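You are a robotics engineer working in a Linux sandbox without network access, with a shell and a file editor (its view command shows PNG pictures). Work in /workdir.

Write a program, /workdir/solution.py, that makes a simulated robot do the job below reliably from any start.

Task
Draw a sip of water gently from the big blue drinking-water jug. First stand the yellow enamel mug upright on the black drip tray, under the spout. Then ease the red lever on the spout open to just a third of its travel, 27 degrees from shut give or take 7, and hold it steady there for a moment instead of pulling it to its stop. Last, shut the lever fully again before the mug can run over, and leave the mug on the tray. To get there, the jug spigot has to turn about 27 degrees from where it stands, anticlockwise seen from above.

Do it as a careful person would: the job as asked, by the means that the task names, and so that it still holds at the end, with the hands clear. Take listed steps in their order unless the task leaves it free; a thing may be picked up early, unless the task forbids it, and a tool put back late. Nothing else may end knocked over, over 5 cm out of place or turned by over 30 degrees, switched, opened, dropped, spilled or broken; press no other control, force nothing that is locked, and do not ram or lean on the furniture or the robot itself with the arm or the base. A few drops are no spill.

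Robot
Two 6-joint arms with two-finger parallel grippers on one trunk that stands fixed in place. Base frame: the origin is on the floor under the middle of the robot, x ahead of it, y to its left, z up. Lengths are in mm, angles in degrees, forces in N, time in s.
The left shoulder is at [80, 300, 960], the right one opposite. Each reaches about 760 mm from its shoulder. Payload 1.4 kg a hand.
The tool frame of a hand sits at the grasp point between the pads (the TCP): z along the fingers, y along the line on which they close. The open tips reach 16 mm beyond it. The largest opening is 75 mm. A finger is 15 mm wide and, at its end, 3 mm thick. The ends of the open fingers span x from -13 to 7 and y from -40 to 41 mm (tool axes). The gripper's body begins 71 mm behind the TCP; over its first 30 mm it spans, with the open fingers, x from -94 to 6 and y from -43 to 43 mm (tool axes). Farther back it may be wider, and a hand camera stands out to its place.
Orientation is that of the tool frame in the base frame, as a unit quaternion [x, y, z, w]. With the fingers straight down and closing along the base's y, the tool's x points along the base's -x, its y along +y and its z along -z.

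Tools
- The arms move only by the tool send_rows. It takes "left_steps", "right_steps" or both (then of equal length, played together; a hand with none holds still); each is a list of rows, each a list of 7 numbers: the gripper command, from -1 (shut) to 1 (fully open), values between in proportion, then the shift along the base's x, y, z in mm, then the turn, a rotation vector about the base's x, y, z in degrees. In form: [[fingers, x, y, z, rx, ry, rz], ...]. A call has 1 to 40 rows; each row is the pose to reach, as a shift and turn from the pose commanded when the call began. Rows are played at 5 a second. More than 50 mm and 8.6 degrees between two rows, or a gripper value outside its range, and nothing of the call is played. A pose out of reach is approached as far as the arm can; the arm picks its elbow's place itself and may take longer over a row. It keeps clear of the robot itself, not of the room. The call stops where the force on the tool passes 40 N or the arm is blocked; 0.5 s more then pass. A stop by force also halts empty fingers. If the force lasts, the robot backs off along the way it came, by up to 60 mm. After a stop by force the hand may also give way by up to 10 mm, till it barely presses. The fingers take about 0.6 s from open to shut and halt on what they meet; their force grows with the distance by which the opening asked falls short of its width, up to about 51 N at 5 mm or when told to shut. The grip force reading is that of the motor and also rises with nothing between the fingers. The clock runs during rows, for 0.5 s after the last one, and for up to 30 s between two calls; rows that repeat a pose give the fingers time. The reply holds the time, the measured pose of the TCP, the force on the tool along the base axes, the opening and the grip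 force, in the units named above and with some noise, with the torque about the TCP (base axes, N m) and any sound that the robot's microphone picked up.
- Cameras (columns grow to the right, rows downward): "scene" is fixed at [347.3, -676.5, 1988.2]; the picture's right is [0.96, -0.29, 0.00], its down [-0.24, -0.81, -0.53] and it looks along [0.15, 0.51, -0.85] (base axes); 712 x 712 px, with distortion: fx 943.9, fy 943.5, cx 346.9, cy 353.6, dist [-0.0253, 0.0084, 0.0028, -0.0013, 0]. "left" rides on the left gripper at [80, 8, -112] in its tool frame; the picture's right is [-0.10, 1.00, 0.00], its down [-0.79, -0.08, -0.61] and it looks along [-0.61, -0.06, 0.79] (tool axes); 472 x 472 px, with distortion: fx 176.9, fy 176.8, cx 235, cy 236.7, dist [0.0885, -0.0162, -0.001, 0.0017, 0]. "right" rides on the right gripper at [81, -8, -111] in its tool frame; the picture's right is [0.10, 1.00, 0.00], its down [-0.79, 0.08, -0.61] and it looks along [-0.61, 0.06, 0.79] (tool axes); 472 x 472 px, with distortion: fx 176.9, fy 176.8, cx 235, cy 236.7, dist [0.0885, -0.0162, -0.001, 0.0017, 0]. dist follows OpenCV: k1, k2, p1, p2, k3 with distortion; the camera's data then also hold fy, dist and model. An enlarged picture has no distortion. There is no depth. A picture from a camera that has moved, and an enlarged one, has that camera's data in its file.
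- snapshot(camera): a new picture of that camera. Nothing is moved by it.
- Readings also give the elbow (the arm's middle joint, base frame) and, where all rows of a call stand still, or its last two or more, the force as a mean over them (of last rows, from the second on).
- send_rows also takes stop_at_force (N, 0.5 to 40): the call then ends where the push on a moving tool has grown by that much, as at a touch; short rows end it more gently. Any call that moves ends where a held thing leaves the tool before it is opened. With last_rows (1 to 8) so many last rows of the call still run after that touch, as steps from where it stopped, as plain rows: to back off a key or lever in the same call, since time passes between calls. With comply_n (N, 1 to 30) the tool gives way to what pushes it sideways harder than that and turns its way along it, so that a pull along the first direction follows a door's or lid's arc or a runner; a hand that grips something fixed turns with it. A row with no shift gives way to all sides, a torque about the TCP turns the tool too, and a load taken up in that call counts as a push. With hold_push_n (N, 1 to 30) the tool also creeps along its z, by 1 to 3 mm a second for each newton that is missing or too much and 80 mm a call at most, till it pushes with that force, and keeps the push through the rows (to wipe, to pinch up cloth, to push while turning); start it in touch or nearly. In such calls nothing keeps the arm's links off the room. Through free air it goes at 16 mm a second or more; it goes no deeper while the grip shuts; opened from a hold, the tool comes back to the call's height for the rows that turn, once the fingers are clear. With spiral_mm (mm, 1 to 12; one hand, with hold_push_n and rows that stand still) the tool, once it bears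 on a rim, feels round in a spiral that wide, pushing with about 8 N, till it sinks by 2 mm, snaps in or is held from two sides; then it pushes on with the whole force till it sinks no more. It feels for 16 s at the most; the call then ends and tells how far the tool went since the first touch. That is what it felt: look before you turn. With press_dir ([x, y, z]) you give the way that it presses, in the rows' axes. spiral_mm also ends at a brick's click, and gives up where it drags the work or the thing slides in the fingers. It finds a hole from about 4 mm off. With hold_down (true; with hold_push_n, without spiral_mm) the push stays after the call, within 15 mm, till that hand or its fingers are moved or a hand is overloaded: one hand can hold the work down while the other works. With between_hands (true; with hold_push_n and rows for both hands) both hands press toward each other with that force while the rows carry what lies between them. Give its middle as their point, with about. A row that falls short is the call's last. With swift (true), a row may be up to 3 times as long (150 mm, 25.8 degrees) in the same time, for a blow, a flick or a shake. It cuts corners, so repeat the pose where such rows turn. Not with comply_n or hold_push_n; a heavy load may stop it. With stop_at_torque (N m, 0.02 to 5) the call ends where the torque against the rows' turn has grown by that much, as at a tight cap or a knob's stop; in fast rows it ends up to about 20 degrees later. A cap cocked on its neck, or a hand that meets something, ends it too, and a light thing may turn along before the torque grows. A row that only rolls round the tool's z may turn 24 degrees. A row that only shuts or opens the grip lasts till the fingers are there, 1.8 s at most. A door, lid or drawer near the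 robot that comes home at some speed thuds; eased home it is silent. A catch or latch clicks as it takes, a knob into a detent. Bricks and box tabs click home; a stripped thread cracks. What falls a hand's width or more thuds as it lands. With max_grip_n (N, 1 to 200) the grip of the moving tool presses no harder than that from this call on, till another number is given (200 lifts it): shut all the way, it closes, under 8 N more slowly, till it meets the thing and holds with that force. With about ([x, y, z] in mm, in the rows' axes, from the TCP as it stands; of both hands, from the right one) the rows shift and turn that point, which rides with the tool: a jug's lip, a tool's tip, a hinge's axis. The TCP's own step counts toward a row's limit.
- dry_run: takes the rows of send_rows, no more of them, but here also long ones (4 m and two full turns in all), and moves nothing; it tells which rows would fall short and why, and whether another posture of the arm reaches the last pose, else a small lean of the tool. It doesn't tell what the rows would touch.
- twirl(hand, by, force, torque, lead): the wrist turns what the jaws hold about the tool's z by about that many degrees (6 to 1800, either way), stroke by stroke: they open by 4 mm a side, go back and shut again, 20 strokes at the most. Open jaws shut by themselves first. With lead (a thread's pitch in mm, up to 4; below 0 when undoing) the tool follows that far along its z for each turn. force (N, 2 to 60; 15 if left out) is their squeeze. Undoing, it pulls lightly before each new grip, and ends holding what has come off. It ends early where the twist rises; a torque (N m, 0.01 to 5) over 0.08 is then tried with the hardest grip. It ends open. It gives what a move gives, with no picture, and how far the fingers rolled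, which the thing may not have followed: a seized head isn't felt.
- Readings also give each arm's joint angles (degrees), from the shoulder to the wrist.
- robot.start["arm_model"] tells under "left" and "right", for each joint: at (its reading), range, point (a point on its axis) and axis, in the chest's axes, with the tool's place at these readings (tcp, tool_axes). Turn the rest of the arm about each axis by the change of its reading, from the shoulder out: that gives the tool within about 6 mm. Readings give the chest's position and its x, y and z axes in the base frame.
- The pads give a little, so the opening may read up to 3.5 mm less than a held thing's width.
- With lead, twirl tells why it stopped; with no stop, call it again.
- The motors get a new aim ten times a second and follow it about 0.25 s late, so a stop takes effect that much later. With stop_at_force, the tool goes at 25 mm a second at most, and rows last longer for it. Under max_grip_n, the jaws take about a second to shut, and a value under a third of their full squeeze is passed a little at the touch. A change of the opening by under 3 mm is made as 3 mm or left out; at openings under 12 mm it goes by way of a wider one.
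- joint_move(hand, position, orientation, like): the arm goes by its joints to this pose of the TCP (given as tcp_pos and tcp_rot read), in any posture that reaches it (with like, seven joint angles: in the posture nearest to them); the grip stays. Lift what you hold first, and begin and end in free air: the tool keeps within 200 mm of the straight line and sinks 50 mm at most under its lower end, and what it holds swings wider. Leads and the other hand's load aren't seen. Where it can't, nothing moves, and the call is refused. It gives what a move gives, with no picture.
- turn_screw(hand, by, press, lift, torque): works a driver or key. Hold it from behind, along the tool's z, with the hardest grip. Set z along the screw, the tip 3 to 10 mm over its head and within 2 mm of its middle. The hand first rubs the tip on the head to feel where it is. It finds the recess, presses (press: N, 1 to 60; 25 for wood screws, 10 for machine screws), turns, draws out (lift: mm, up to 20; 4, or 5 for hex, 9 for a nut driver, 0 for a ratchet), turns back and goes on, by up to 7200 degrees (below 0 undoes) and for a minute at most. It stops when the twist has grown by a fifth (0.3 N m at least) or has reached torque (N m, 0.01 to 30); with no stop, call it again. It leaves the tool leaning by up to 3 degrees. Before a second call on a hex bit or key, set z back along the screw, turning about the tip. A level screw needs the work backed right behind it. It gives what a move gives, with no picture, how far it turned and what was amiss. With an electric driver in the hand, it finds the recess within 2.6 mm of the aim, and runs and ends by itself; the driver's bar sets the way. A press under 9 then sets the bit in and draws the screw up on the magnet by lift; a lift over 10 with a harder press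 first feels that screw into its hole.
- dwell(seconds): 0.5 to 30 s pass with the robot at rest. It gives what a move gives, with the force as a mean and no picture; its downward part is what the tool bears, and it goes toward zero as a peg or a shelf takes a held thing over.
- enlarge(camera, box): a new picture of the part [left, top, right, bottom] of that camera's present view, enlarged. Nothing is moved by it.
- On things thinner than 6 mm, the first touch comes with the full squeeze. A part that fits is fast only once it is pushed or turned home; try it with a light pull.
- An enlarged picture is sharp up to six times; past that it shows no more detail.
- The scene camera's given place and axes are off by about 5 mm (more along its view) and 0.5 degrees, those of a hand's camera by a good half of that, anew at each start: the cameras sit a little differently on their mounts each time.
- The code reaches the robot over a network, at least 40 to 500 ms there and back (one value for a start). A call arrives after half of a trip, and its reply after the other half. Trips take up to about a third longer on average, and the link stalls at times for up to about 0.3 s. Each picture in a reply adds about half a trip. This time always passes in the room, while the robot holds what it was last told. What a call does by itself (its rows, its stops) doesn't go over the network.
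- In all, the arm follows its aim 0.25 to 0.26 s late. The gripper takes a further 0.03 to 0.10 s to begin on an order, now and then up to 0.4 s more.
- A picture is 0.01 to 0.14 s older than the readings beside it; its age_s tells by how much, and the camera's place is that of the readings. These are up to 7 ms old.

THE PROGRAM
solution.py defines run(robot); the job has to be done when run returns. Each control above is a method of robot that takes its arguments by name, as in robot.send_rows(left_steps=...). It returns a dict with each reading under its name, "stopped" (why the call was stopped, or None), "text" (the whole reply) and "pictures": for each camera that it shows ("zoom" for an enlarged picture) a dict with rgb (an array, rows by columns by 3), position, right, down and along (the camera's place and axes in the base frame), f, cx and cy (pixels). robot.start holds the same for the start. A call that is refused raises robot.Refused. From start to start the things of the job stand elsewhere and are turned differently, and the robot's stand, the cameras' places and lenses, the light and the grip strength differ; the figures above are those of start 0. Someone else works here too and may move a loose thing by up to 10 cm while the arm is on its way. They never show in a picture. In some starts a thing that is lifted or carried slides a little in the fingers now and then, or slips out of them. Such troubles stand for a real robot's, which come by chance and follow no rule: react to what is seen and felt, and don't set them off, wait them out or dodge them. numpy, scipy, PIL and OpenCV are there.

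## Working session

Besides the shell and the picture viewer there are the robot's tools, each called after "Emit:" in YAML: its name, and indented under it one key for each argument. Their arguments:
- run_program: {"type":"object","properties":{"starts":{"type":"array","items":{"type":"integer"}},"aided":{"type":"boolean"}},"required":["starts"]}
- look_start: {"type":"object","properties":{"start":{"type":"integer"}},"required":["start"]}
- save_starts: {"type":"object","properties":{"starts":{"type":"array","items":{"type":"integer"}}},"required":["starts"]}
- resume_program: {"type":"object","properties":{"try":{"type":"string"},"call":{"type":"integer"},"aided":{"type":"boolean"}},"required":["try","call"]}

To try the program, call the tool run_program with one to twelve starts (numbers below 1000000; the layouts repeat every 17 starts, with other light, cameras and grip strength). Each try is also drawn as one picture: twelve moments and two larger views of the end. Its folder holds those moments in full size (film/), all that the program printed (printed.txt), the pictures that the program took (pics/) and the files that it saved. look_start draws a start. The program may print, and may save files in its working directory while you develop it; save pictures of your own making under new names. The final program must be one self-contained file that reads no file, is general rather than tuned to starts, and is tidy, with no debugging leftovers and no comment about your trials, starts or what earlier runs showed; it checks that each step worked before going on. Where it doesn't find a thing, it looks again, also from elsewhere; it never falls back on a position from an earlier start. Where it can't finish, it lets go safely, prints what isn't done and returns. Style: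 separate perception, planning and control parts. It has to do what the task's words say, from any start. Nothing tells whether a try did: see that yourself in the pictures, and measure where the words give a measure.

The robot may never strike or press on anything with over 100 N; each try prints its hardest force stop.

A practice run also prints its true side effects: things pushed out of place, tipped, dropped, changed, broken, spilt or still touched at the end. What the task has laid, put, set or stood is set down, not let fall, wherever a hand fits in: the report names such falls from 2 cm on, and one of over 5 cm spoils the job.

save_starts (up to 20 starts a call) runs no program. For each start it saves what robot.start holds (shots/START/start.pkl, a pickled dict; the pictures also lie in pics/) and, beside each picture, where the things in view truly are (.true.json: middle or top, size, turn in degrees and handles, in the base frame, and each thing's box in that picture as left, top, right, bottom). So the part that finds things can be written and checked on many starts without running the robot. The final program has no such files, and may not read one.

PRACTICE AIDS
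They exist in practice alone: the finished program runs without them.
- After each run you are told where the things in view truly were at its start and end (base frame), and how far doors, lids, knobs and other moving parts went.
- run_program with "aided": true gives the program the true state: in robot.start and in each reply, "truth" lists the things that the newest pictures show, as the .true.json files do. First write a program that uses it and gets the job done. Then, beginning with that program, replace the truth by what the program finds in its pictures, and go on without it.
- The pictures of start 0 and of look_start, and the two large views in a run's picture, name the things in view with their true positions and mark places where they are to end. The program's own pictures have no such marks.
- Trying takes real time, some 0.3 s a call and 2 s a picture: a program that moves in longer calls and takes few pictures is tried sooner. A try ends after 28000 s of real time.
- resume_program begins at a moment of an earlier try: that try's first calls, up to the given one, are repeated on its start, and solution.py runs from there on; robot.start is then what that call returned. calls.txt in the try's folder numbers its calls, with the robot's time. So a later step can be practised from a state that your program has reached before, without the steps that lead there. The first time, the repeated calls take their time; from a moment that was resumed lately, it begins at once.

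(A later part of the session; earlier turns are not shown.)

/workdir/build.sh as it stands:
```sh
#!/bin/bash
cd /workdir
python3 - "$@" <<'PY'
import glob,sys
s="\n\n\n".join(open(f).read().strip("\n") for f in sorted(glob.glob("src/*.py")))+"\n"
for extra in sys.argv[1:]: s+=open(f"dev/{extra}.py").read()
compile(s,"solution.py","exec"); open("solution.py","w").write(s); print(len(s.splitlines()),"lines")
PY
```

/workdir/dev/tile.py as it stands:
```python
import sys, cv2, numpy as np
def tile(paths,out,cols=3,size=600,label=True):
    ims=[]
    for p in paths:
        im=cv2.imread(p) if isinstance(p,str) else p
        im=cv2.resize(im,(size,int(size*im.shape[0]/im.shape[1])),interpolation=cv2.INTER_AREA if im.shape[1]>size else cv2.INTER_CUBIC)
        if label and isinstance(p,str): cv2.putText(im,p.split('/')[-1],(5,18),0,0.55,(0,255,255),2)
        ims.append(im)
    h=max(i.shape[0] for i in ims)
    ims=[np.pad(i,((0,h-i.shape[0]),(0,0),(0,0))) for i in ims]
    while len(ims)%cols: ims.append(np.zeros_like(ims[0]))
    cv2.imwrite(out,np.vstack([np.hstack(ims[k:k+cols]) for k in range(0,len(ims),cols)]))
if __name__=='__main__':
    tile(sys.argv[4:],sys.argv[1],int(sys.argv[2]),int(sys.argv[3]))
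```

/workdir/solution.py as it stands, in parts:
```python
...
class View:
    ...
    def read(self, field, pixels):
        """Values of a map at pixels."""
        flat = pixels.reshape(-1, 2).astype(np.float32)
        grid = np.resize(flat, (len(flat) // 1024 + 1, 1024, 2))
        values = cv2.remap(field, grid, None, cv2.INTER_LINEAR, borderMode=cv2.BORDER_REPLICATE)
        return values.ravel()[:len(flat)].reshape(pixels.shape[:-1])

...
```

```bash
cd /workdir; cat src/50_job.py; cat dev/logwrap.py dev/t_drop.py; cat dev/sum.py
```

```text
# ----------------------------------------------------------------------------
# The job
# ----------------------------------------------------------------------------
PARK_ANGLES = (35.0, 65.0)
LOOKOUTS = ((-25.0, 300.0, 1010.0, 30.0), (-25.0, 280.0, 1230.0, 58.0))     # see Arm.aside
RELAY_SPOTS = np.array([(-160.0, 60.0, 0.0), (-160.0, 0.0, 0.0), (-160.0, -60.0, 0.0),
                        (-160.0, 150.0, 0.0), (-160.0, -150.0, 0.0)])       # in the site's frame
TRAY_PLAY = TRAY_HALF - MUG_RADIUS - 8.0    # how far from the tray's middle the mug stands flat on it
RIM_OPENING, LEVER_OPENING = 34.0, 50.0
RIM_FORCE, LEVER_FORCE = 200.0, 35.0
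LEVER_SLACK = 1.0                           # by which the lever trails the hand that turns it
SHUT_PLAY = 2.5                             # within which the lever counts as shut
SURPRISE = 25.0                             # a mug that is seen this far from its place has been moved
HOLD_SECONDS = 3.0
MOST_SETBACKS, MOST_PLACINGS, MOST_OPENINGS = 12, 8, 2


@dataclass
class Mug:
    foot: np.ndarray        # in the site's frame, on the table's level
    handle: np.ndarray      # evidence for each of HANDLE_YAWS
    sure: bool              # seen by the scene camera, or by a hand from close by


def lowest(mug):
    """Height of the lowest point of a leaning mug."""
    return mug.p[2] - (MUG_RADIUS - MUG_FILLET) * np.sin(np.radians(mug.lean))


class Job:
    def __init__(self, robot):
        self.robot = robot
        self.hands = [Hand(robot, name) for name in ("right", "left")]
        self.site = None            # as first seen, with the lever shut
        self.tray = None            # its pose in the site's frame
        self.mug = None             # as last known
        self.lever_angle = 0.0
        self.survey_due = True
        self.sipped = False
        self.setbacks = self.placings = self.openings = 0

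    # -- The order of work ---------------------------------------------------

    def next_step(self):
        if abs(self.lever_angle) > SHUT_PLAY:
            return self.shut_lever
        if self.survey_due:
            return self.survey
        if not self.mug.sure:
            return self.inspect_mug
        if not self.under_spout(self.mug.foot):
            return self.move_mug if self.placings < MOST_PLACINGS else None
        return self.draw_sip if not self.sipped and self.openings < MOST_OPENINGS else None

    def work(self):
        while self.setbacks < MOST_SETBACKS and (step := self.next_step()):
            try:
                step()
            except (Setback, self.robot.Refused) as setback:
                print("Setback:", setback)
                self.setbacks += 1
                self.survey_due = True
        with suppress(Setback, self.robot.Refused):
            self.park(self.hands)

    def undone(self):
        """What is not done, or not seen to be."""
        placed = self.mug and self.mug.sure and self.under_spout(self.mug.foot)
        steps = (("the mug does not stand under the spout", placed),
                 ("the lever has not been held at a third of its travel", self.sipped),
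                 ("the lever is not shut", abs(self.lever_angle) <= SHUT_PLAY))
        return [words for words, done in steps if not done]

    def park(self, hands, angle=PARK_ANGLES[0]):
        for hand in hands:
            if hand.pose.p[2] < TABLE_Z + TRANSIT_HEIGHT + 20.0:
                hand.move(hand.pose.shifted(UP * 60.0), BRISK, 15.0)
            hand.travel(hand.arm.aside(angle), self.site, tolerance=25.0)

    # -- Looking round -------------------------------------------------------

    def scene(self):
        return View(self.robot.snapshot(camera="scene")["pictures"]["scene"])

    def survey(self):
        """Find the lever, the tray and the mug, from one place after another."""
        self.survey_due = False
        for angle in PARK_ANGLES:
            self.park(self.hands, angle)
            if self.study(self.scene(), sure=True):
                return
        if self.mug:
            self.mug.sure = False
            return
        for hand in self.hands:
            for lookout in LOOKOUTS:
                hand.travel(hand.arm.aside(*lookout), self.site)
                if self.study(hand.view(), sure=False):
                    return
            self.park([hand])
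        raise Setback("the lever, the tray or the mug is not to be seen")

    def study(self, view, sure):
        """Take in what a view of the table shows; tells whether that includes the mug."""
        lever = find_lever(view)
        if lever and self.site is None:
            self.site = site_of(lever.pose, lever.pose.yaw)
        if lever and sure and self.openings:
            self.lever_angle = wrap(lever.pose.yaw - self.site.yaw)
        if self.site is None:
            return False
        site = site_of(lever.pose, self.site.yaw) if lever else self.site
        tray = find_tray(view, site) if sure or self.tray is None else None
        if tray:
            self.tray = site.inverse() @ tray.pose
        mug = self.spot_mug(view, site) if self.tray else None
        if mug:
            self.note_mug(level(site.local(mug.p)), handle_evidence(view, mug), sure)
        return bool(mug)

    @staticmethod
    def spot_mug(view, site):
        seen = find_mug(view, grid_around(site.p + UP * TRAY_FLOOR / 2, 450.0, 10.0), (15, 15, 0, 0, 0, 0))
        return seen and seen.pose

    def note_mug(self, foot, handle, sure):
        """What was known of the handle counts as long as the mug has stayed."""
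        if self.mug and np.linalg.norm(foot - self.mug.foot) < SURPRISE:
            handle = handle + 0.7 * self.mug.handle
        self.mug = Mug(foot, handle, sure)

    def off_tray_middle(self, foot):
        return np.abs(self.tray.local(foot)[:2]).max()

    def stands_flat(self, foot):
        return not TRAY_PLAY < self.off_tray_middle(foot) < TRAY_HALF + MUG_RADIUS + 5.0

    def floor_under(self, foot):
        """Height over the table of the lowest point of a mug that stands there."""
        return TRAY_FLOOR if self.off_tray_middle(foot) < TRAY_HALF else 0.0

    def spot(self):
        """The place on the tray that is nearest under the spout."""
        play = TRAY_PLAY - 8.0
        return level(self.tray.place(np.clip(self.tray.local(np.zeros(3)), -play, play)))

    def under_spout(self, foot):
        """The longer it takes to get the mug there, the more of its mouth is made use of."""
        near_enough = 25.0 if self.openings else min(9.0 + 4.0 * (self.placings + self.setbacks), 25.0)
        return np.linalg.norm(foot) < near_enough and self.off_tray_middle(foot) <= TRAY_PLAY + 3.0

    # -- The mug -------------------------------------------------------------

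    def standing(self, site, foot):
        return site.place(foot + UP * self.floor_under(foot))

    def choose_transfer(self):
        """Hand, way and goal: the spot under the spout, or one from where another hand can go on."""
        able = [hand for hand in self.hands if np.isfinite(Planner(hand.arm, self.site).lever_strain([]))]
        relays = (spot for spot in RELAY_SPOTS if np.linalg.norm(spot - self.mug.foot) > 40.0)
        for goal in (self.spot(), *relays):
            options = []
            for hand in able:
                site = hand.site or self.site
                way = Planner(hand.arm, site).transfer(
                    self.standing(site, self.mug.foot), self.mug.handle, self.standing(site, goal))
                if way:
                    options.append((way.cost + (0.0 if hand.site else 3.0), hand, way))
            if options:
                return (*min(options, key=lambda option: option[0])[1:], goal)
        raise Setback("no hand can take the mug to the tray")

    def see_mug(self, hand, expected, radius):
        """The mug's pose as this hand's camera shows it, and what that tells of its handle."""
        view = hand.view()
        feet = grid_around(expected.p, radius, 8.0, heights=(-24.0, -12.0, 0.0, 12.0, 24.0))
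        seen = find_mug(view, feet, (12, 12, 12, 4, 4, 0), expected)
        if seen is None:
            raise Setback("the hand's camera does not show the mug")
        handle = handle_evidence(view, seen.pose)
        flat = seen.pose.lean < 10.0 and self.stands_flat(level(hand.site.local(seen.pose.p)))
        return (hand.calibrate_skew(seen.pose) if flat else seen.pose), handle

    def face_mug(self, hand, way):
        """Bring a hand to where the way to its grip begins and look at the mug from there."""
        self.park([other for other in self.hands if other is not hand])
        if hand.site is None:
            lever = self.meet_lever(hand)
            hand.move(backed(lever_grip(lever), LEVER_APPROACH[0]), BRISK, 10.0)
        expected = Pose.upright(self.standing(hand.site, self.mug.foot))
        hand.travel(backed(way.grip(expected, way.pick_azimuth), *RIM_APPROACH[0]), self.site, RIM_OPENING)
        known, self.mug = self.mug, None
        mug, handle = self.see_mug(hand, expected, 120.0)
        self.mug = known
        self.note_mug(level(hand.site.local(mug.p)), handle, sure=True)
        return mug

    def inspect_mug(self):
        self.face_mug(*self.choose_transfer()[:2])

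    def move_mug(self):
        hand, way, goal = self.choose_transfer()
        foot = self.mug.foot
        mug = self.face_mug(hand, way)
        if np.linalg.norm(self.mug.foot - foot) > SURPRISE + 4.0 * self.setbacks:
            raise Setback("the mug is not where it was expected")
        if handle_nearness(self.mug.handle, way.pick_azimuth + 90.0 * way.side, HANDLE_GAP - 8.0) > 0.5:
            raise Setback("the handle is in the fingers' way")
        self.survey_due = True
        mug = self.meet_mug(hand, way, mug)
        if np.linalg.norm(foot) < GATE:
            hand.site = hand.site.shifted(level(mug.p - hand.site.place(foot)))
        table = lowest(mug) - self.floor_under(foot)
        end = level(hand.site.place(goal)) + UP * (table + self.floor_under(goal))
        try:
            hand.grip(0.0, max_grip_n=RIM_FORCE)
            self.carry_mug(hand, way, mug, way.stations(mug.p, end, table), table)
        finally:
            self.leave_mug(hand, hand.pose)

    def meet_mug(self, hand, way, mug):
        """Bring the open fingers astride the mug's rim, looking at each step; gives the mug's pose."""
        try:
            for back, up in (*RIM_APPROACH[1:], (0.0, 0.0), (0.0, 0.0)):
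                grip = way.grip(mug, way.pick_azimuth)
                if hand.miss(grip) < 2.5:
                    break
                hand.move(backed(grip, back, up), tolerance=4.0 if up else 2.5)
                expected, (mug, _) = mug, self.see_mug(hand, mug, 48.0)
                if np.linalg.norm(level(mug.p - expected.p)) > 15.0:
                    raise Setback("the mug has moved")
        except Setback:
            self.leave_mug(hand, grip)
            raise
        return mug

    def check_hold(self, hand, held):
        """The mug's pose in the hand, seen anew."""
        if not 1.0 < hand.width < 16.0:
            raise Setback("the fingers do not hold the mug's wall")
        view = hand.view()
        seen = fit_mug(view, hand.pose @ held, (6, 6, 6, 5, 5, 0), 10.0)
        if seen is None:
            feet = grid_around(hand.pose.place(held.p), 24.0, 6.0, heights=(-24.0, -12.0, 0.0))
            seen = find_mug(view, feet, (10, 10, 10, 10, 10, 0))
        return hand.pose.inverse() @ seen.pose if seen else held

    def carry_mug(self, hand, way, mug, stations, table):
        """Take the gripped mug low over the table to its goal and set it down there."""
        held = self.check_hold(hand, hand.pose.inverse() @ mug)
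        self.placings += 1
        try:
            for station, azimuth in stations:
                axes = tool_axes(azimuth, way.tilt)
                hanging = Pose(np.zeros(3), axes) @ held
                place = station - UP * lowest(hanging) - level(hanging.p)
                hand.move(Pose(place, axes), tolerance=4.0)
                held = self.check_hold(hand, held)
                if (hand.pose @ held).lean > 25.0:
                    raise Setback("the mug is sliding out of the fingers")
        finally:
            foot, swing = level(hand.site.local(hand.pose.place(held.p))), azimuth_of(hand.pose) - way.pick_azimuth
            self.mug = Mug(foot, np.interp(HANDLE_YAWS - swing, HANDLE_YAWS, self.mug.handle, period=360.0), False)
            if hand.width > 1.0:
                self.set_down(hand, held, table + self.floor_under(foot))

    @staticmethod
    def set_down(hand, held, floor):
        """Lower the mug till the hand sinks no more; a stall in the air is just the joints' friction."""
        start, stalls = hand.pose, 0
        for _ in range(16):
            before = hand.pose
            gap = lowest(before @ held) - floor
            below = Pose(level(start.p) + UP * (before.p[2] - max(5.0, gap / 2)), start.R)
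            hand.follow(before, straight_line(before, below, *GENTLE))
            gap = lowest(hand.pose @ held) - floor
            stalls = stalls + 1 if before.p[2] - hand.pose.p[2] < 2.0 else 0
            if stalls >= (3 if gap < 6.0 else 6):
                return

    @staticmethod
    def leave_mug(hand, grip):
        """Open the fingers and draw them out over the rim."""
        hand.grip(RIM_OPENING - 4.0)
        for back, up in ((0.0, 11.0), *RIM_APPROACH[::-1]):
            if hand.pose.p[2] < grip.p[2] + up:
                hand.move(backed(grip, back, up), tolerance=4.0 + back / 8.0, tries=6)

    # -- The lever -----------------------------------------------------------

    @staticmethod
    def see_lever(hand, expected, radius):
        for _ in range(2):
            seen = find_lever_ahead(hand.view(expected.place(LEVER_MIDDLE)), expected, radius)
            if seen:
                lever = hand.calibrate_skew(seen.pose)
                return Pose.upright(lever.p, lever.yaw)
            radius += 15.0
        raise Setback("the hand's camera does not show the lever")

    def meet_lever(self, hand):
        """Bring the open fingers up to the lever's end; gives the lever's pose as this hand has it."""
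        lever = lever_of(hand.site or self.site)
        lever = lever.swung(lever.p, self.lever_angle)
        hand.travel(backed(lever_grip(lever), LEVER_APPROACH[0]), self.site, LEVER_OPENING)
        if hand.site is None:
            hand.calibrate_camera()
        lever = self.see_lever(hand, lever, 45.0)
        hand.move(backed(lever_grip(lever), LEVER_APPROACH[1]), tolerance=4.0)
        lever = self.see_lever(hand, lever, 12.0)
        hand.site = site_of(lever, self.site.yaw)
        return lever

    def draw_sip(self):
        self.work_lever(sip=True)

    def shut_lever(self):
        self.setbacks += 1
        self.work_lever(sip=False)

    def work_lever(self, sip):
        """Take the lever and shut it; for a sip, hold it open first."""
        angles = (-5.0, 0.0, self.lever_angle, SIP_ANGLE + 5.0)
        hand = min(self.hands, key=lambda hand: Planner(hand.arm, self.site).lever_strain(angles))
        self.park([other for other in self.hands if other is not hand])
        self.survey_due = True
        lever = self.meet_lever(hand)
        try:
            for _ in range(3):
                hand.move(lever_grip(lever), tolerance=2.5, tries=3)
                lever = self.see_lever(hand, lever, 6.0)
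                if hand.miss(lever_grip(lever)) < 3.5:
                    break
            mug = self.spot_mug(self.scene(), self.site) if sip else None
            if mug and np.linalg.norm(level(mug.p - self.site.p)) > 25.0:
                raise Setback("the mug is no longer under the spout")
            self.turn_lever(hand, lever, sip)
        finally:
            hand.grip(LEVER_OPENING)
            hand.move(backed(hand.pose, LEVER_APPROACH[0]), tolerance=8.0)

    def turn_lever(self, hand, lever, sip):
        shut = lever.yaw - self.lever_angle
        hand.grip(0.0, max_grip_n=LEVER_FORCE)
        if not 11.0 < hand.width < 22.0:
            raise Setback("the fingers do not hold the lever")
        try:
            if sip:
                self.openings += 1
                self.lever_angle = SIP_ANGLE
                self.swing(hand, lever.p, shut + SIP_ANGLE - 6.0, 4.0, 1)
                self.swing(hand, lever.p, shut + SIP_ANGLE + LEVER_SLACK, 1.5, 4)
                hand.hold_still(HOLD_SECONDS)
                self.sipped = abs(azimuth_of(hand.pose) - shut - LEVER_SLACK - SIP_ANGLE) < 4.0
        finally:
            self.swing(hand, lever.p, shut - 4.0, 3.0, 3)
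            self.lever_angle = max(azimuth_of(hand.pose) - shut, 0.0)

    @staticmethod
    def swing(hand, pivot, azimuth, tolerance, tries):
        """Turn the hand slowly about the lever's pivot."""
        for _ in range(tries):
            start, angle = hand.pose, azimuth - azimuth_of(hand.pose)
            if abs(angle) < tolerance:
                return
            parts = eased(int(np.ceil(1.5 * abs(angle) / GENTLE[1])))
            hand.follow(start, [start.swung(pivot, part * angle) for part in parts])


def run(robot):
    job = Job(robot)
    job.work()
    undone = job.undone()
    print("Not done: " + "; ".join(undone) + "." if undone else "Done: a sip is in the mug and the lever is shut.")


# ---- dev only ----
import traceback as _tb
np.set_printoptions(precision=1, suppress=True, linewidth=200)
_LOG = open("log.txt", "w")
def _log(*a): print(*a, file=_LOG, flush=True)
class _Logged:
    def __init__(s, robot): s._r = robot; s.start = robot.start; s.Refused = robot.Refused; s.n = 0
    def __getattr__(s, name):
        f = getattr(s._r, name)
        def call(**kw):
            r = f(**kw); s.n += 1
            who = [fr.name for fr in _tb.extract_stack() if fr.name not in ("call", "follow", "run", "work", "<module>", "w")][-3:]
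            o = f"{s.n:3d} {name:9s} {'>'.join(who):42s}"
            for side in ("left", "right"):
                if side + "_steps" in kw:
                    rows = kw[side + "_steps"]; R = Rotation.from_quat(r[side + "_tcp_rot"]).as_matrix()
                    o += f" t{r['clock']:.1f} {side[0]} n{len(rows)} d{np.array(rows[-1][1:4])} p{np.array(r[side+'_tcp_pos'])} az{bearing(R[:,1])-90:.1f} tilt{np.degrees(np.arccos(-R[2,2])):.1f} roll{np.degrees(np.arcsin(R[2,1])):.1f} w{r[side+'_width']} F{np.array(r[side+'_ft_force'])}"
            for t in r.get("truth", []):
                if t["name"] == "enamel mug": o += f" | MUG {np.array(t['centre'])-19.5*heading(t['yaw'])} y{t['yaw']:.0f} t{t['tilt']} z{t['foot_top_z'][0]}"
                if t["name"] == "drip tray" and "top" in t: o += f" | T{np.round(t['top'][:2])}"
                if t["name"] == "jug spigot": o += f" | LEV {t.get('now')}"
            for k in r:
                if "reach" in k or "short" in k or "sound" in k or "heard" in k: o += f" !!{k}: {r[k]}"
            if r["stopped"]: o += " !!STOP " + str(r["stopped"])
            _log(o); return r
        return call
def _fmt(x):
    if isinstance(x, Sighting): return f"{_fmt(x.pose)} s{x.support:.2f}"
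    if isinstance(x, Pose): return f"{x.p} rv{turn_vector(x.R)}"
    if isinstance(x, Mug): return f"foot{x.foot} h{HANDLE_YAWS[x.handle.argmax()]}({x.handle.max():.1f}) sure{x.sure}"
    if isinstance(x, Hand): return x.name
    if isinstance(x, tuple): return " ".join(map(_fmt, x))
    if isinstance(x, np.ndarray) and x.size > 9: return f"arg{HANDLE_YAWS[x.argmax()]}"
    return str(x)
def _wrap(owner, name, extra=None):
    f = owner[name] if isinstance(owner, dict) else owner.__dict__[name]
    static = isinstance(f, staticmethod); g = f.__func__ if static else f
    def w(*a, **k):
        out = g(*a, **k); _log("      ", name, _fmt(out), extra(out, *a) if extra else ""); return out
    if isinstance(owner, dict): owner[name] = w
    else: setattr(owner, name, staticmethod(w) if static else w)
for _n in ("find_lever", "find_lever_ahead", "find_fingers", "find_tray", "find_mug"): _wrap(globals(), _n)
_wrap(Job, "choose_transfer"); _wrap(Job, "note_mug", lambda o, j, *a: _fmt(j.mug))
_wrap(Job, "see_mug", lambda o, j, h, *a: f"skew{turn_vector(h.skew)}")
_wrap(Job, "check_hold", lambda o, j, h, *a: f"world {(h.pose @ o).p} lean {(h.pose @ o).lean:.1f}")
_run = run
def run(robot):
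    _run(_Logged(robot))

# ---- dev test: let the mug go when it is over the tray's rim ----
_old_check = Job.check_hold
_DROPPED = []
def _check(self, hand, held):
    held = _old_check(self, hand, held)
    off = self.off_tray_middle(level(hand.site.local(hand.pose.place(held.p))))
    if not _DROPPED and 55 < off < 112:
        _DROPPED.append(1); _log("TEST DROP at", off)
        hand.grip(25.0); hand.move(hand.pose.shifted(UP * 18), tolerance=5); hand.grip(0.0)
        raise Setback("test drop")
    return held
Job.check_hold = _check
import sys,re,glob,numpy as np
def nums(s): return [float(x) for x in re.findall(r'-?\d+\.?\d*(?:e-?\d+)?',s)]
for d in sorted(sum((glob.glob(f'runs/{a}*') for a in sys.argv[1:]),[])):
    L=open(d+'/log.txt').read().splitlines(); print('==',d, open(d+'/printed.txt').read().strip().replace('\n',' / ')[:400])
    mug=None; tray=None; w=None; holds=[]; lev=[]; zs=[]; last=None
    for l in L:
        m=re.search(r'MUG (\[.*?\]) y(-?\d+) t(\d+) z([\d.]+)',l)
        if m:
            new=(nums(m[1]),int(m[2]),int(m[3]),float(m[4]))
            if mug and np.linalg.norm(np.subtract(new[0],mug[0]))>4 and not re.search('carry_mug|set_down',l): print('  mug moved',l[:3],l[14:56].strip(),mug[0],'->',new)
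            mug=new
            if 'carry_mug>move' in l: zs.append(round(mug[0][2]-840))
        m=re.search(r' w([\d.]+) ',l); w=float(m[1]) if m else w
        s=l.strip(); m=re.search(r'\| T(\[.*?\])',l)
        if m:
            if tray and np.linalg.norm(np.subtract(nums(m[1]),tray))>2.5: print('  TRAY moved',l[:56],tray,m[1])
            tray=nums(m[1])
        if '!!' in l: print('  ',l[:56],l[l.index('!!'):][:200])
        if s.startswith('choose'): print('  ',re.sub(r'np.float64|Transfer|choose_transfer','',s)[:150])
        if s.startswith('note_mug'): print('  ',re.sub(' +',' ',s[14:]),'true',mug and tray and (np.round(np.subtract(mug[0][:2],tray)).tolist(),mug[1],mug[2]))
        if s.startswith('check_hold'): holds.append((w,round(nums(s)[-1]),mug and mug[2]))
        if 'leave_mug>grip' in l: print('   holds (w,lean,true)',holds,'z',zs); holds=[]; zs=[]
        if re.match(r'find_\w+ None',s): print('  ',last[:56],s)
        if re.search('swing|turn_lever',l):
            m=re.search(r'LEV (\S+)',l); a=re.search(r' az(\S+)',l); f=re.search(r'F\[(.*?)\]',l); lev.append((a and a[1],m and m[1],f and round(np.linalg.norm(nums(f[1])))))
        if l[:3].strip().isdigit(): last=l
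    print('   lever (az,true,F)',' '.join(f'{a}/{b}/{c}' for a,b,c in lev),'calls',last[:3])
```

```bash
cd /workdir; ./build.sh; python3 -m pyflakes solution.py 2>&1 | head; awk 'length>120{print FILENAME": "FNR": "length}' src/*.py; python3 - <<'E'
import re,ast
s=open('solution.py').read()
t=ast.parse(s)
names=set()
for n in ast.walk(t):
    if isinstance(n,(ast.FunctionDef,ast.ClassDef)): names.add(n.name)
    if isinstance(n,ast.Name) and isinstance(n.ctx,ast.Store): names.add(n.id)
    if isinstance(n,ast.Attribute) and isinstance(n.ctx,ast.Store): names.add(n.attr)
print([n for n in sorted(names) if len(re.findall(r'\b'+n+r'\b',s))<2])
print(re.findall(r'open\(|truth|pickle',s))
E
ls runs | tail -5
```

```text
1207 lines
python3.13: No module named pyflakes
src/20_perception.py: 327: 121
src/30_planning.py: 183: 122
src/30_planning.py: 236: 121
src/30_planning.py: 261: 124
src/30_planning.py: 267: 121
['__matmul__']
[]
012_start21
012_start26
012_start27
012_start30
012_start38
```

Emit:
run_program:
  starts: [102,103,104]

```text
start 102: the program ran to its end; ended at 131 s after 91 calls; force stops 0; side effects: none; picture: runs/013_start102/film.png
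truly, at the start (base frame, mm): enamel mug middle [586.0, 124.0, 840.0], turned -74.0 degrees; drip tray top [725.0, -60.0, 804.0], turned -90.0 degrees; jug spigot middle [712.0, -60.0, 1048.0], turned to 0.0 degrees (shut 0.0, open 80.0); burger bun middle [579.0, 305.0, 835.0]; burger bun middle [580.0, 420.0, 835.0]; bread board middle [630.0, 360.0, 807.0], turned -90.0 degrees; corn cob middle [700.0, 305.0, 838.0], turned -90.0 degrees; corn cob middle [700.0, 420.0, 838.0], turned -90.0 degrees; drip tray middle [725.0, -60.0, 806.0], turned -90.0 degrees
truly, at the end (base frame, mm): enamel mug middle [729.0, -77.0, 844.0], turned -85.0 degrees; drip tray top [725.0, -60.0, 804.0], turned -90.0 degrees; jug spigot middle [712.0, -60.0, 1048.0], turned to -0.0 degrees (shut 0.0, open 80.0); burger bun middle [580.0, 420.0, 835.0]; burger bun middle [579.0, 305.0, 835.0]; bread board middle [630.0, 360.0, 807.0], turned -90.0 degrees; corn cob middle [700.0, 420.0, 838.0], turned -90.0 degrees; cream jug middle [630.0, 716.0, 870.0], turned -90.0 degrees; corn cob middle [700.0, 305.0, 838.0], turned -90.0 degrees
truly, parts that move: jug spigot turns from 0 (shut) to 80 (open) degrees: 0 at the start, 0 to 27.9 on the way, -0 at the end
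Done: a sip is in the mug and the lever is shut.

start 103: the program ran to its end; ended at 137 s after 84 calls; force stops 0; side effects: none; picture: runs/013_start103/film.png
truly, at the start (base frame, mm): enamel mug middle [507.0, 108.0, 840.0], turned -121.0 degrees; drip tray top [675.0, -10.0, 804.0], turned -90.0 degrees; jug spigot middle [662.0, -10.0, 1048.0], turned to 0.0 degrees (shut 0.0, open 80.0); burger bun middle [529.0, 355.0, 835.0]; burger bun middle [530.0, 470.0, 835.0]; bread board middle [580.0, 410.0, 807.0], turned -90.0 degrees; corn cob middle [650.0, 355.0, 838.0], turned -90.0 degrees; corn cob middle [650.0, 470.0, 838.0], turned -90.0 degrees; drip tray middle [675.0, -10.0, 806.0], turned -90.0 degrees
truly, at the end (base frame, mm): enamel mug middle [673.0, -27.0, 844.0], turned -120.0 degrees; drip tray top [689.0, -22.0, 804.0], turned -92.0 degrees; jug spigot middle [662.0, -10.0, 1048.0], turned to -0.0 degrees (shut 0.0, open 80.0); burger bun middle [530.0, 470.0, 835.0]; burger bun middle [529.0, 355.0, 835.0]; bread board middle [580.0, 410.0, 807.0], turned -90.0 degrees; corn cob middle [650.0, 470.0, 838.0], turned -90.0 degrees; corn cob middle [650.0, 355.0, 838.0], turned -90.0 degrees; cream jug middle [580.0, 766.0, 870.0], turned -90.0 degrees
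truly, parts that move: jug spigot turns from 0 (shut) to 80 (open) degrees: 0 at the start, 0 to 28.6 on the way, -0 at the end
Done: a sip is in the mug and the lever is shut.

start 104: the program ran to its end; ended at 125 s after 74 calls; force stops 0; side effects: none; picture: runs/013_start104/film.png
truly, at the start (base frame, mm): enamel mug middle [496.0, 131.0, 840.0], turned 128.0 degrees; drip tray top [675.0, 40.0, 804.0], turned -90.0 degrees; jug spigot middle [662.0, 40.0, 1048.0], turned to 0.0 degrees (shut 0.0, open 80.0); burger bun middle [529.0, 405.0, 835.0]; bread board middle [580.0, 460.0, 807.0], turned -90.0 degrees; burger bun middle [530.0, 520.0, 835.0]; corn cob middle [650.0, 405.0, 838.0], turned -90.0 degrees; corn cob middle [650.0, 520.0, 838.0], turned -90.0 degrees; drip tray middle [675.0, 40.0, 806.0], turned -90.0 degrees
truly, at the end (base frame, mm): enamel mug middle [660.0, 50.0, 844.0], turned 130.0 degrees; drip tray top [675.0, 40.0, 804.0], turned -90.0 degrees; jug spigot middle [662.0, 40.0, 1048.0], turned to -0.0 degrees (shut 0.0, open 80.0); burger bun middle [530.0, 520.0, 835.0]; burger bun middle [529.0, 405.0, 835.0]; bread board middle [580.0, 460.0, 807.0], turned -90.0 degrees; corn cob middle [650.0, 520.0, 838.0], turned -90.0 degrees; corn cob middle [650.0, 405.0, 838.0], turned -90.0 degrees
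truly, parts that move: jug spigot turns from 0 (shut) to 80 (open) degrees: 0 at the start, 0 to 28.7 on the way, -0 at the end
Done: a sip is in the mug and the lever is shut.
```

View /workdir/runs/013_start103/film.png

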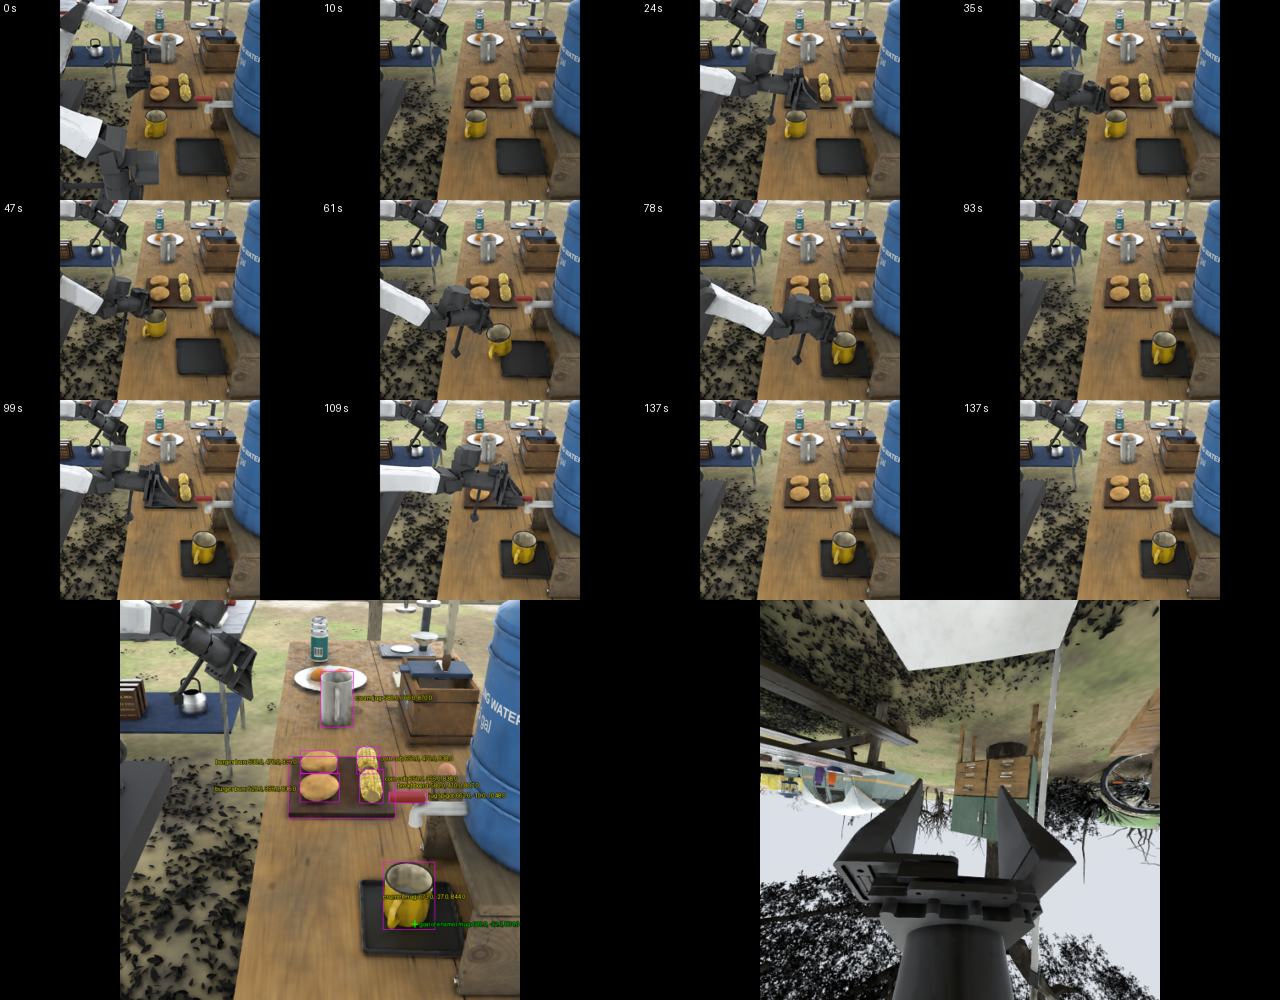

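```bash
cd /workdir; ls runs/013_start103 runs/013_start103/pics | head -70; cut -c1-220 runs/013_start103/calls.txt | head -90
```

```text
runs/013_start103:
calls.txt
film
film.png
pics
printed.txt
solution.py

runs/013_start103/pics:
000_left.json
000_left.png
000_right.json
000_right.png
000_scene.json
000_scene.png
007_scene.json
007_scene.png
011_zoom.json
011_zoom.png
012_zoom.json
012_zoom.png
014_zoom.json
014_zoom.png
022_right.json
022_right.png
026_right.json
026_right.png
029_right.json
029_right.png
035_right.json
035_right.png
038_right.json
038_right.png
042_right.json
042_right.png
046_right.json
046_right.png
048_right.json
048_right.png
051_right.json
051_right.png
056_right.json
056_right.png
058_right.json
058_right.png
060_right.json
060_right.png
078_scene.json
078_scene.png
082_zoom.json
082_zoom.png
085_zoom.json
085_zoom.png
088_zoom.json
088_zoom.png
090_zoom.json
090_zoom.png
091_scene.json
091_scene.png
104_scene.json
104_scene.png
1 1.3 s send_rows
2 5.1 s send_rows
3 6.5 s send_rows
4 10.3 s send_rows
5 10.7 s snapshot
6 18.1 s send_rows
7 19.1 s send_rows
8 19.5 s enlarge
9 20.0 s enlarge
10 22.6 s send_rows
11 23.0 s enlarge
12 24.5 s send_rows
13 25.5 s send_rows
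14 29.6 s send_rows
15 30.7 s send_rows
16 31.7 s send_rows
17 32.0 s snapshot
18 35.2 s send_rows
19 36.2 s send_rows
20 36.5 s snapshot
21 38.6 s send_rows
22 39.6 s send_rows
23 39.9 s snapshot
24 41.2 s send_rows
25 42.2 s send_rows
26 43.3 s send_rows
27 44.5 s send_rows
28 44.8 s snapshot
29 46.7 s send_rows
30 47.0 s snapshot
31 48.6 s send_rows
32 50.1 s send_rows
33 51.2 s send_rows
34 51.5 s snapshot
35 53.9 s send_rows
36 55.2 s send_rows
37 55.5 s snapshot
38 57.9 s send_rows
39 58.2 s snapshot
40 60.7 s send_rows
41 61.1 s snapshot
42 63.6 s send_rows
43 64.6 s send_rows
44 65.8 s send_rows
45 66.2 s snapshot
46 67.8 s send_rows
47 68.2 s snapshot
48 70.0 s send_rows
49 70.4 s snapshot
50 71.5 s send_rows
51 72.6 s send_rows
52 73.7 s send_rows
53 74.7 s send_rows
54 75.9 s send_rows
55 77.5 s send_rows
56 78.7 s send_rows
57 80.0 s send_rows
58 81.0 s send_rows
59 82.2 s send_rows
60 83.9 s send_rows
61 86.5 s send_rows
62 92.5 s send_rows
63 92.9 s snapshot
64 99.5 s send_rows
65 100.7 s send_rows
66 101.1 s enlarge
67 103.2 s send_rows
68 104.2 s send_rows
69 104.6 s enlarge
70 106.6 s send_rows
71 107.0 s enlarge
72 108.2 s send_rows
73 108.6 s enlarge
74 109.1 s snapshot
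75 112.3 s send_rows
76 115.0 s send_rows
77 116.9 s send_rows
78 120.7 s dwell
79 124.5 s send_rows
80 126.2 s send_rows
81 129.0 s send_rows
82 130.4 s send_rows
83 136.6 s send_rows
84 136.9 s snapshot
```

```bash
cd /workdir; cp solution.py dev/solution_v1.py; ./build.sh logwrap; cat dev/show.sh
```

```text
1257 lines
#!/bin/bash
# show.sh RUN FROM TO : compact log lines
awk -v a=$2 -v b=$3 '/^ *[0-9]+ [a-z]/{n=$1} n>=a && n<=b' runs/$1/log.txt | sed -e 's/send_rows//; s/_run_code>//; s/move_mug>//; s/np.float64//g; s/ \+/ /g; s/| T\[.*| LEV/| L/; s/| LEV/| L/; s/roll[-0-9.]* //' | grep -v -E 'find_(tray|lever) \[' | cut -c1-200
```

Emit:
run_program:
  starts: [103]
  aided: true

```text
start 103: the program ran to its end; ended at 125 s after 73 calls; force stops 0; side effects: none; picture: runs/014_start103/film.png
truly, at the start (base frame, mm): enamel mug middle [507.0, 108.0, 840.0], turned -121.0 degrees; drip tray top [675.0, -10.0, 804.0], turned -90.0 degrees; jug spigot middle [662.0, -10.0, 1048.0], turned to 0.0 degrees (shut 0.0, open 80.0); burger bun middle [529.0, 355.0, 835.0]; burger bun middle [530.0, 470.0, 835.0]; bread board middle [580.0, 410.0, 807.0], turned -90.0 degrees; corn cob middle [650.0, 355.0, 838.0], turned -90.0 degrees; corn cob middle [650.0, 470.0, 838.0], turned -90.0 degrees; drip tray middle [675.0, -10.0, 806.0], turned -90.0 degrees
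truly, at the end (base frame, mm): enamel mug middle [669.0, -24.0, 844.0], turned -126.0 degrees; jug spigot middle [662.0, -10.0, 1048.0], turned to -0.0 degrees (shut 0.0, open 80.0); burger bun middle [530.0, 470.0, 835.0]; burger bun middle [529.0, 355.0, 835.0]; bread board middle [580.0, 410.0, 807.0], turned -90.0 degrees; corn cob middle [650.0, 470.0, 838.0], turned -90.0 degrees; corn cob middle [650.0, 355.0, 838.0], turned -90.0 degrees; cream jug middle [580.0, 766.0, 870.0], turned -90.0 degrees
truly, parts that move: jug spigot turns from 0 (shut) to 80 (open) degrees: 0 at the start, 0 to 28.4 on the way, -0 at the end
Done: a sip is in the mug and the lever is shut.
```

```bash
cd /workdir; dev/show.sh 014_start103 14 56; cd runs/013_start103/pics; python3 ../../../dev/tile.py /tmp/t.png 4 380 035_right.png 038_right.png 042_right.png 046_right.png 048_right.png 051_right.png 056_right.png 058_right.png
```

```text
 14 face_mug>move t26.2 r n1 d[-3.7 -0. 9.5] p[ 576.5 -16.6 1036.6] az1.9 tilt79.0 w50.0 F[5.6 3.3 1. ] | MUG [517. 124.7 840. ] y-121 t0 z800.0 | L 0.0
 15 face_mug>travel t30.2 r n14 d[-148.3 102. -105.9] p[428. 86.6 943.2] az45.0 tilt68.5 w33.9 F[ 1.3 -0.1 3.1] | MUG [517. 124.7 840. ] y-121 t0 z800.0 | L 0.0
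 16 face_mug>travel>move t31.2 r n1 d[ 0.6 -1.7 -12.5] p[428.3 85.1 930.2] az45.4 tilt66.9 w33.9 F[-2.1 -1.9 1.7] | MUG [517. 124.7 840. ] y-121 t0 z800.0 | L 0.0
 17 snapshot face_mug>see_mug>view | MUG [517. 124.7 840. ] y-121 t0 z800.0 | L 0.0
 find_mug [520.5 122.2 794.1] rv[-0.1 0.1 0. ] s0.77 
 see_mug [520.7 122.3 794.3] rv[-0. 0. -0.] arg-116.0 skew[-0.4 -1.1 2.5]
 note_mug None foot[-159.9 134. 0. ] h-116.0(2.0) sureTrue
 18 meet_mug>move t34.7 r n10 d[ 48.9 47.2 -32. ] p[474.6 131. 897. ] az45.4 tilt66.9 w33.9 F[-4.5 -3.8 1.2] | MUG [517. 124.7 840. ] y-121 t0 z800.0 | L 0.0
 19 snapshot meet_mug>see_mug>view | MUG [517. 124.7 840. ] y-121 t0 z800.0 | L 0.0
 find_mug [523.2 121.2 795.7] rv[0.1 0.1 0. ] s0.82 
 see_mug [523.4 121. 795.8] rv[ 0. 0. -0.] arg-116.0 skew[-0.4 -1.1 2.4]
 20 meet_mug>move t37.1 r n5 d[ 21.5 16.3 -22.7] p[496.8 147.7 875.5] az45.7 tilt66.8 w33.9 F[-4.8 -3.7 2.2] | MUG [517. 124.7 840. ] y-121 t0 z800.0 | L 0.0
 21 snapshot meet_mug>see_mug>view | MUG [517. 124.7 840. ] y-121 t0 z800.0 | L 0.0
 find_mug [523.7 120.8 796.6] rv[ 0.7 -0.8 0. ] s0.80 
 see_mug [523. 120.1 796.6] rv[ 0.2 -0.2 0. ] arg-116.0 skew[-0.4 -0.4 2.4]
 22 grip t39.5 r n3 d[0. 0. 0.] p[496.7 147.8 875.2] az45.9 tilt66.8 w5.2 F[-3.8 -3. 1.5] | MUG [516.8 124.9 841. ] y-120 t2 z799.0 | L 0.0
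 23 snapshot carry_mug>check_hold>view | MUG [516.8 124.9 841. ] y-120 t2 z799.0 | L 0.0
 check_hold [ 71.6 -38. 29.1] rv[ 44.2 -106.5 -29.6] world [523.5 120.3 797.8] lean 0.7
 24 carry_mug>move t41.4 r n3 d[-1. -1.2 20.6] p[495.2 145.7 876.6] az45.8 tilt66.0 w5.2 F[ 3.5 3.8 -3.7] | MUG [514.8 122.9 842. ] y-120 t2 z799.0 | L 0.0
 25 carry_mug>move t42.8 r n3 d[ 0.8 1.1 18.9] p[493.5 144.7 888.3] az45.6 tilt66.1 w5.2 F[ 3.2 2.7 -3. ] | MUG [513.8 120.9 853. ] y-120 t2 z811.0 | L 0.0
 26 carry_mug>move t43.9 r n1 d[2.5 2.1 7.2] p[495.6 145. 893.7] az45.6 tilt67.0 w5.2 F[ 4.8 5.9 -2.7] | MUG [514.8 122.9 858. ] y-120 t1 z817.0 | L 0.0
 27 snapshot carry_mug>check_hold>view | MUG [515.8 122.9 859. ] y-120 t1 z818.0 | L 0.0
 check_hold [ 71.4 -38.5 29.2] rv[ 44.1 -107. -30. ] world [522.9 118.6 817.1] lean 1.3
 28 carry_mug>move t46.7 r n7 d[ 29.8 -37.8 1.4] p[526.5 110.3 897.9] az42.9 tilt67.7 w4.2 F[ 3.4 3.6 -3.1] | MUG [547.5 89.1 859. ] y-119 t2 z816.0 | L 0.0
 29 snapshot carry_mug>check_hold>view | MUG [547.5 89.1 859. ] y-119 t2 z816.0 | L 0.0
 check_hold [ 72.4 -38.6 34.3] rv[ 44.7 -108.1 -29.4] world [555.7 85.3 817.8] lean 2.9
 30 carry_mug>move t49.5 r n7 d[ 26.3 -44.3 1.3] p[551.9 65.7 898.3] az40.5 tilt67.8 w4.2 F[ 5.8 4.5 -3.3] | MUG [572.3 43.5 860. ] y-122 t2 z817.0 | L 0.0
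 31 snapshot carry_mug>check_hold>view | MUG [572.3 43.5 860. ] y-122 t2 z817.0 | L 0.0
 check_hold [ 72.3 -38.5 34.3] rv[ 44.8 -108.2 -29.3] world [580. 39.3 817.8] lean 2.9
 32 carry_mug>move t52.3 r n7 d[ 31.1 -38.7 1.4] p[580.5 27.2 900.8] az38.1 tilt67.9 w4.2 F[-2.8 0.1 -2.4] | MUG [599.9 4.2 863. ] y-124 t3 z820.0 | L 0.0
 33 snapshot carry_mug>check_hold>view | MUG [599.9 4.2 863. ] y-124 t3 z820.0 | L 0.0
 check_hold [ 72. -38.3 34.5] rv[ 45.1 -108.8 -28.9] world [608. 0.2 821. ] lean 3.8
 34 carry_mug>move t55.1 r n7 d[ 32.6 -39.7 -1.3] p[614.7 -11.5 912.8] az35.6 tilt69.1 w4.2 F[-5.1 -1.4 -1.4] | MUG [634.7 -35.4 876. ] y-127 t4 z831.0 | L 0.0
 35 carry_mug>move t56.3 r n2 d[ -1.5 -0.9 -13.3] p[613.6 -12.3 901.6] az35.6 tilt67.8 w4.2 F[-4.5 -1.6 -0.5] | MUG [632.7 -37.4 865. ] y-127 t3 z821.0 | L 0.0
 36 snapshot carry_mug>check_hold>view | MUG [632.7 -37.4 865. ] y-127 t3 z821.0 | L 0.0
 check_hold [ 72.2 -38.9 34.5] rv[ 44.6 -108.5 -29.6] world [640.1 -40.8 821.5] lean 3.4
 37 carry_mug>move t58.6 r n4 d[19.7 14.5 -2. ] p[633.6 0.3 898.7] az35.6 tilt67.5 w4.2 F[-6.4 -4.1 -1.8] | MUG [653.7 -27.4 861. ] y-127 t2 z818.0 | L 0.0
 38 snapshot carry_mug>check_hold>view | MUG [653.7 -27.4 861. ] y-127 t2 z818.0 | L 0.0
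 check_hold [ 72.2 -39. 34.5] rv[ 44.5 -108.5 -29.7] world [659.9 -28.9 818.4] lean 3.1
 39 carry_mug>move t60.8 r n4 d[20.2 16.7 -7.9] p[654.8 16.3 889.4] az35.8 tilt67.5 w4.2 F[-6.6 -4.2 0. ] | MUG [674.7 -11.4 852. ] y-127 t2 z809.0 | L 0.0
 40 snapshot carry_mug>check_hold>view | MUG [674.7 -11.4 852. ] y-127 t2 z809.0 | L 0.0
 check_hold [ 72.2 -38.9 34.6] rv[ 44.7 -108.5 -29.5] world [681.4 -12.8 809.4] lean 3.2
 41 carry_mug>set_down t62.4 r n1 d[ 0. 0. -5.] p[654.3 16.3 883.1] az35.8 tilt67.1 w4.2 F[-5.2 -2.6 0. ] | MUG [674.7 -11.4 846. ] y-127 t2 z803.0 | L 0.0
 42 carry_mug>set_down t63.4 r n1 d[ 0.7 0.1 -5. ] p[656.9 16.9 882.8] az35.3 tilt68.0 w4.2 F[-0.7 -1.5 1.1] | MUG [677.7 -10.4 846. ] y-127 t3 z802.0 | L 0.0
 43 carry_mug>set_down t64.5 r n1 d[-1.9 -0.5 -5. ] p[656.4 17.4 881.9] az35.5 tilt68.1 w4.2 F[0.5 1. 2. ] | MUG [676.7 -9.4 845. ] y-127 t3 z801.0 | L 0.0
 44 carry_mug>set_down t65.5 r n1 d[-1.4 -1. -5. ] p[656.6 17.5 881.7] az35.8 tilt68.3 w4.2 F[-1.8 -1.3 1.8] | MUG [677.7 -9.4 845. ] y-127 t3 z801.0 | L 0.0
 45 leave_mug>grip t67.2 r n3 d[0. 0. 0.] p[656.6 17.5 881.7] az35.8 tilt68.5 w30.1 F[-1.8 -1. 0.2] | MUG [680.5 -8.2 844. ] y-126 t0 z804.0 | L 0.0
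 46 leave_mug>move t68.6 r n2 d[ 0. 0. 11.] p[655.2 17.8 880.8] az35.9 tilt68.0 w30.1 F[ 3. 1.3 -2.1] | MUG [680.5 -8.2 844. ] y-126 t0 z804.0 | L 0.0
 47 leave_mug>move t69.8 r n2 d[ 1.4 -0.3 11.9] p[655. 16. 882.] az35.8 tilt66.9 w30.1 F[-1. -0.9 -2.3] | MUG [680.5 -8.2 844. ] y-126 t0 z804.0 | L 0.0
 48 leave_mug>move t71.1 r n2 d[ 1.6 1.5 10.7] p[657.7 17.5 895.4] az35.7 tilt68.6 w30.1 F[-0.4 -0.3 -2.4] | MUG [680.5 -8.2 844. ] y-126 t0 z804.0 | L 0.0
 49 leave_mug>move t72.8 r n4 d[-20.7 -13.9 12.3] p[638.2 5.8 912.2] az35.6 tilt68.7 w30.1 F[ 6.5 3.9 -0.9] | MUG [680.5 -8.2 844. ] y-126 t0 z804.0 | L 0.0
 50 leave_mug>move t75.3 r n9 d[-51. -37.4 31.5] p[588.4 -30. 947.8] az35.9 tilt68.9 w30.1 F[ 6.4 3. -1.5] | MUG [680.5 -8.2 844. ] y-126 t0 z804.0 | L 0.0
 51 survey>park>travel t81.5 r n25 d[-246.5 -453.1 71.9] p[ 344.2 -486.9 1028.1] az-33.7 tilt50.5 w74.9 F[ 2.7 -1.5 1.3] | MUG [680.5 -8.2 844. ] y-126 t0 z804.0 | L 0.0
 52 snapshot survey>scene | MUG [680.5 -8.2 844. ] y-126 t0 z804.0 | L 0.0
 find_mug [670.8 15.1 802. ] rv[0. 0. 0.] s0.80 
 note_mug None foot[ 3.9 -1.6 0. ] h-128.0(2.4) sureTrue
 53 work_lever>meet_lever>travel t88.5 r n25 d[232.9 475.2 11. ] p[ 571.8 -12.9 1037.4] az-0.1 tilt79.1 w50.0 F[-4.2 -4.3 -1.3] | MUG [680.5 -8.2 844. ] y-126 t0 z804.0 | L 0.0
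 54 meet_lever>travel>move t89.5 r n1 d[5.4 1. 1.3] p[ 576.7 -11.6 1038.3] az-0.4 tilt79.6 w50.0 F[-0.2 0.4 0.2] | MUG [680.5 -8.2 844. ] y-126 t0 z804.0 | L 0.0
 55 enlarge meet_lever>see_lever>view | MUG [680.5 -8.2 844. ] y-126 t0 z804.0 | L 0.0
 find_lever_ahead [ 688.2 -9.4 1036.6] rv[-0.7 0.9 1.8] s1.00 
 56 work_lever>meet_lever>move t91.9 r n5 d[37.5 -0.9 -0.3] p[ 613.8 -9.6 1042.4] az1.7 tilt79.9 w50.0 F[-5.9 -3.5 -1. ] | MUG [680.5 -8.2 844. ] y-126 t0 z804.0 | L 0.0
```

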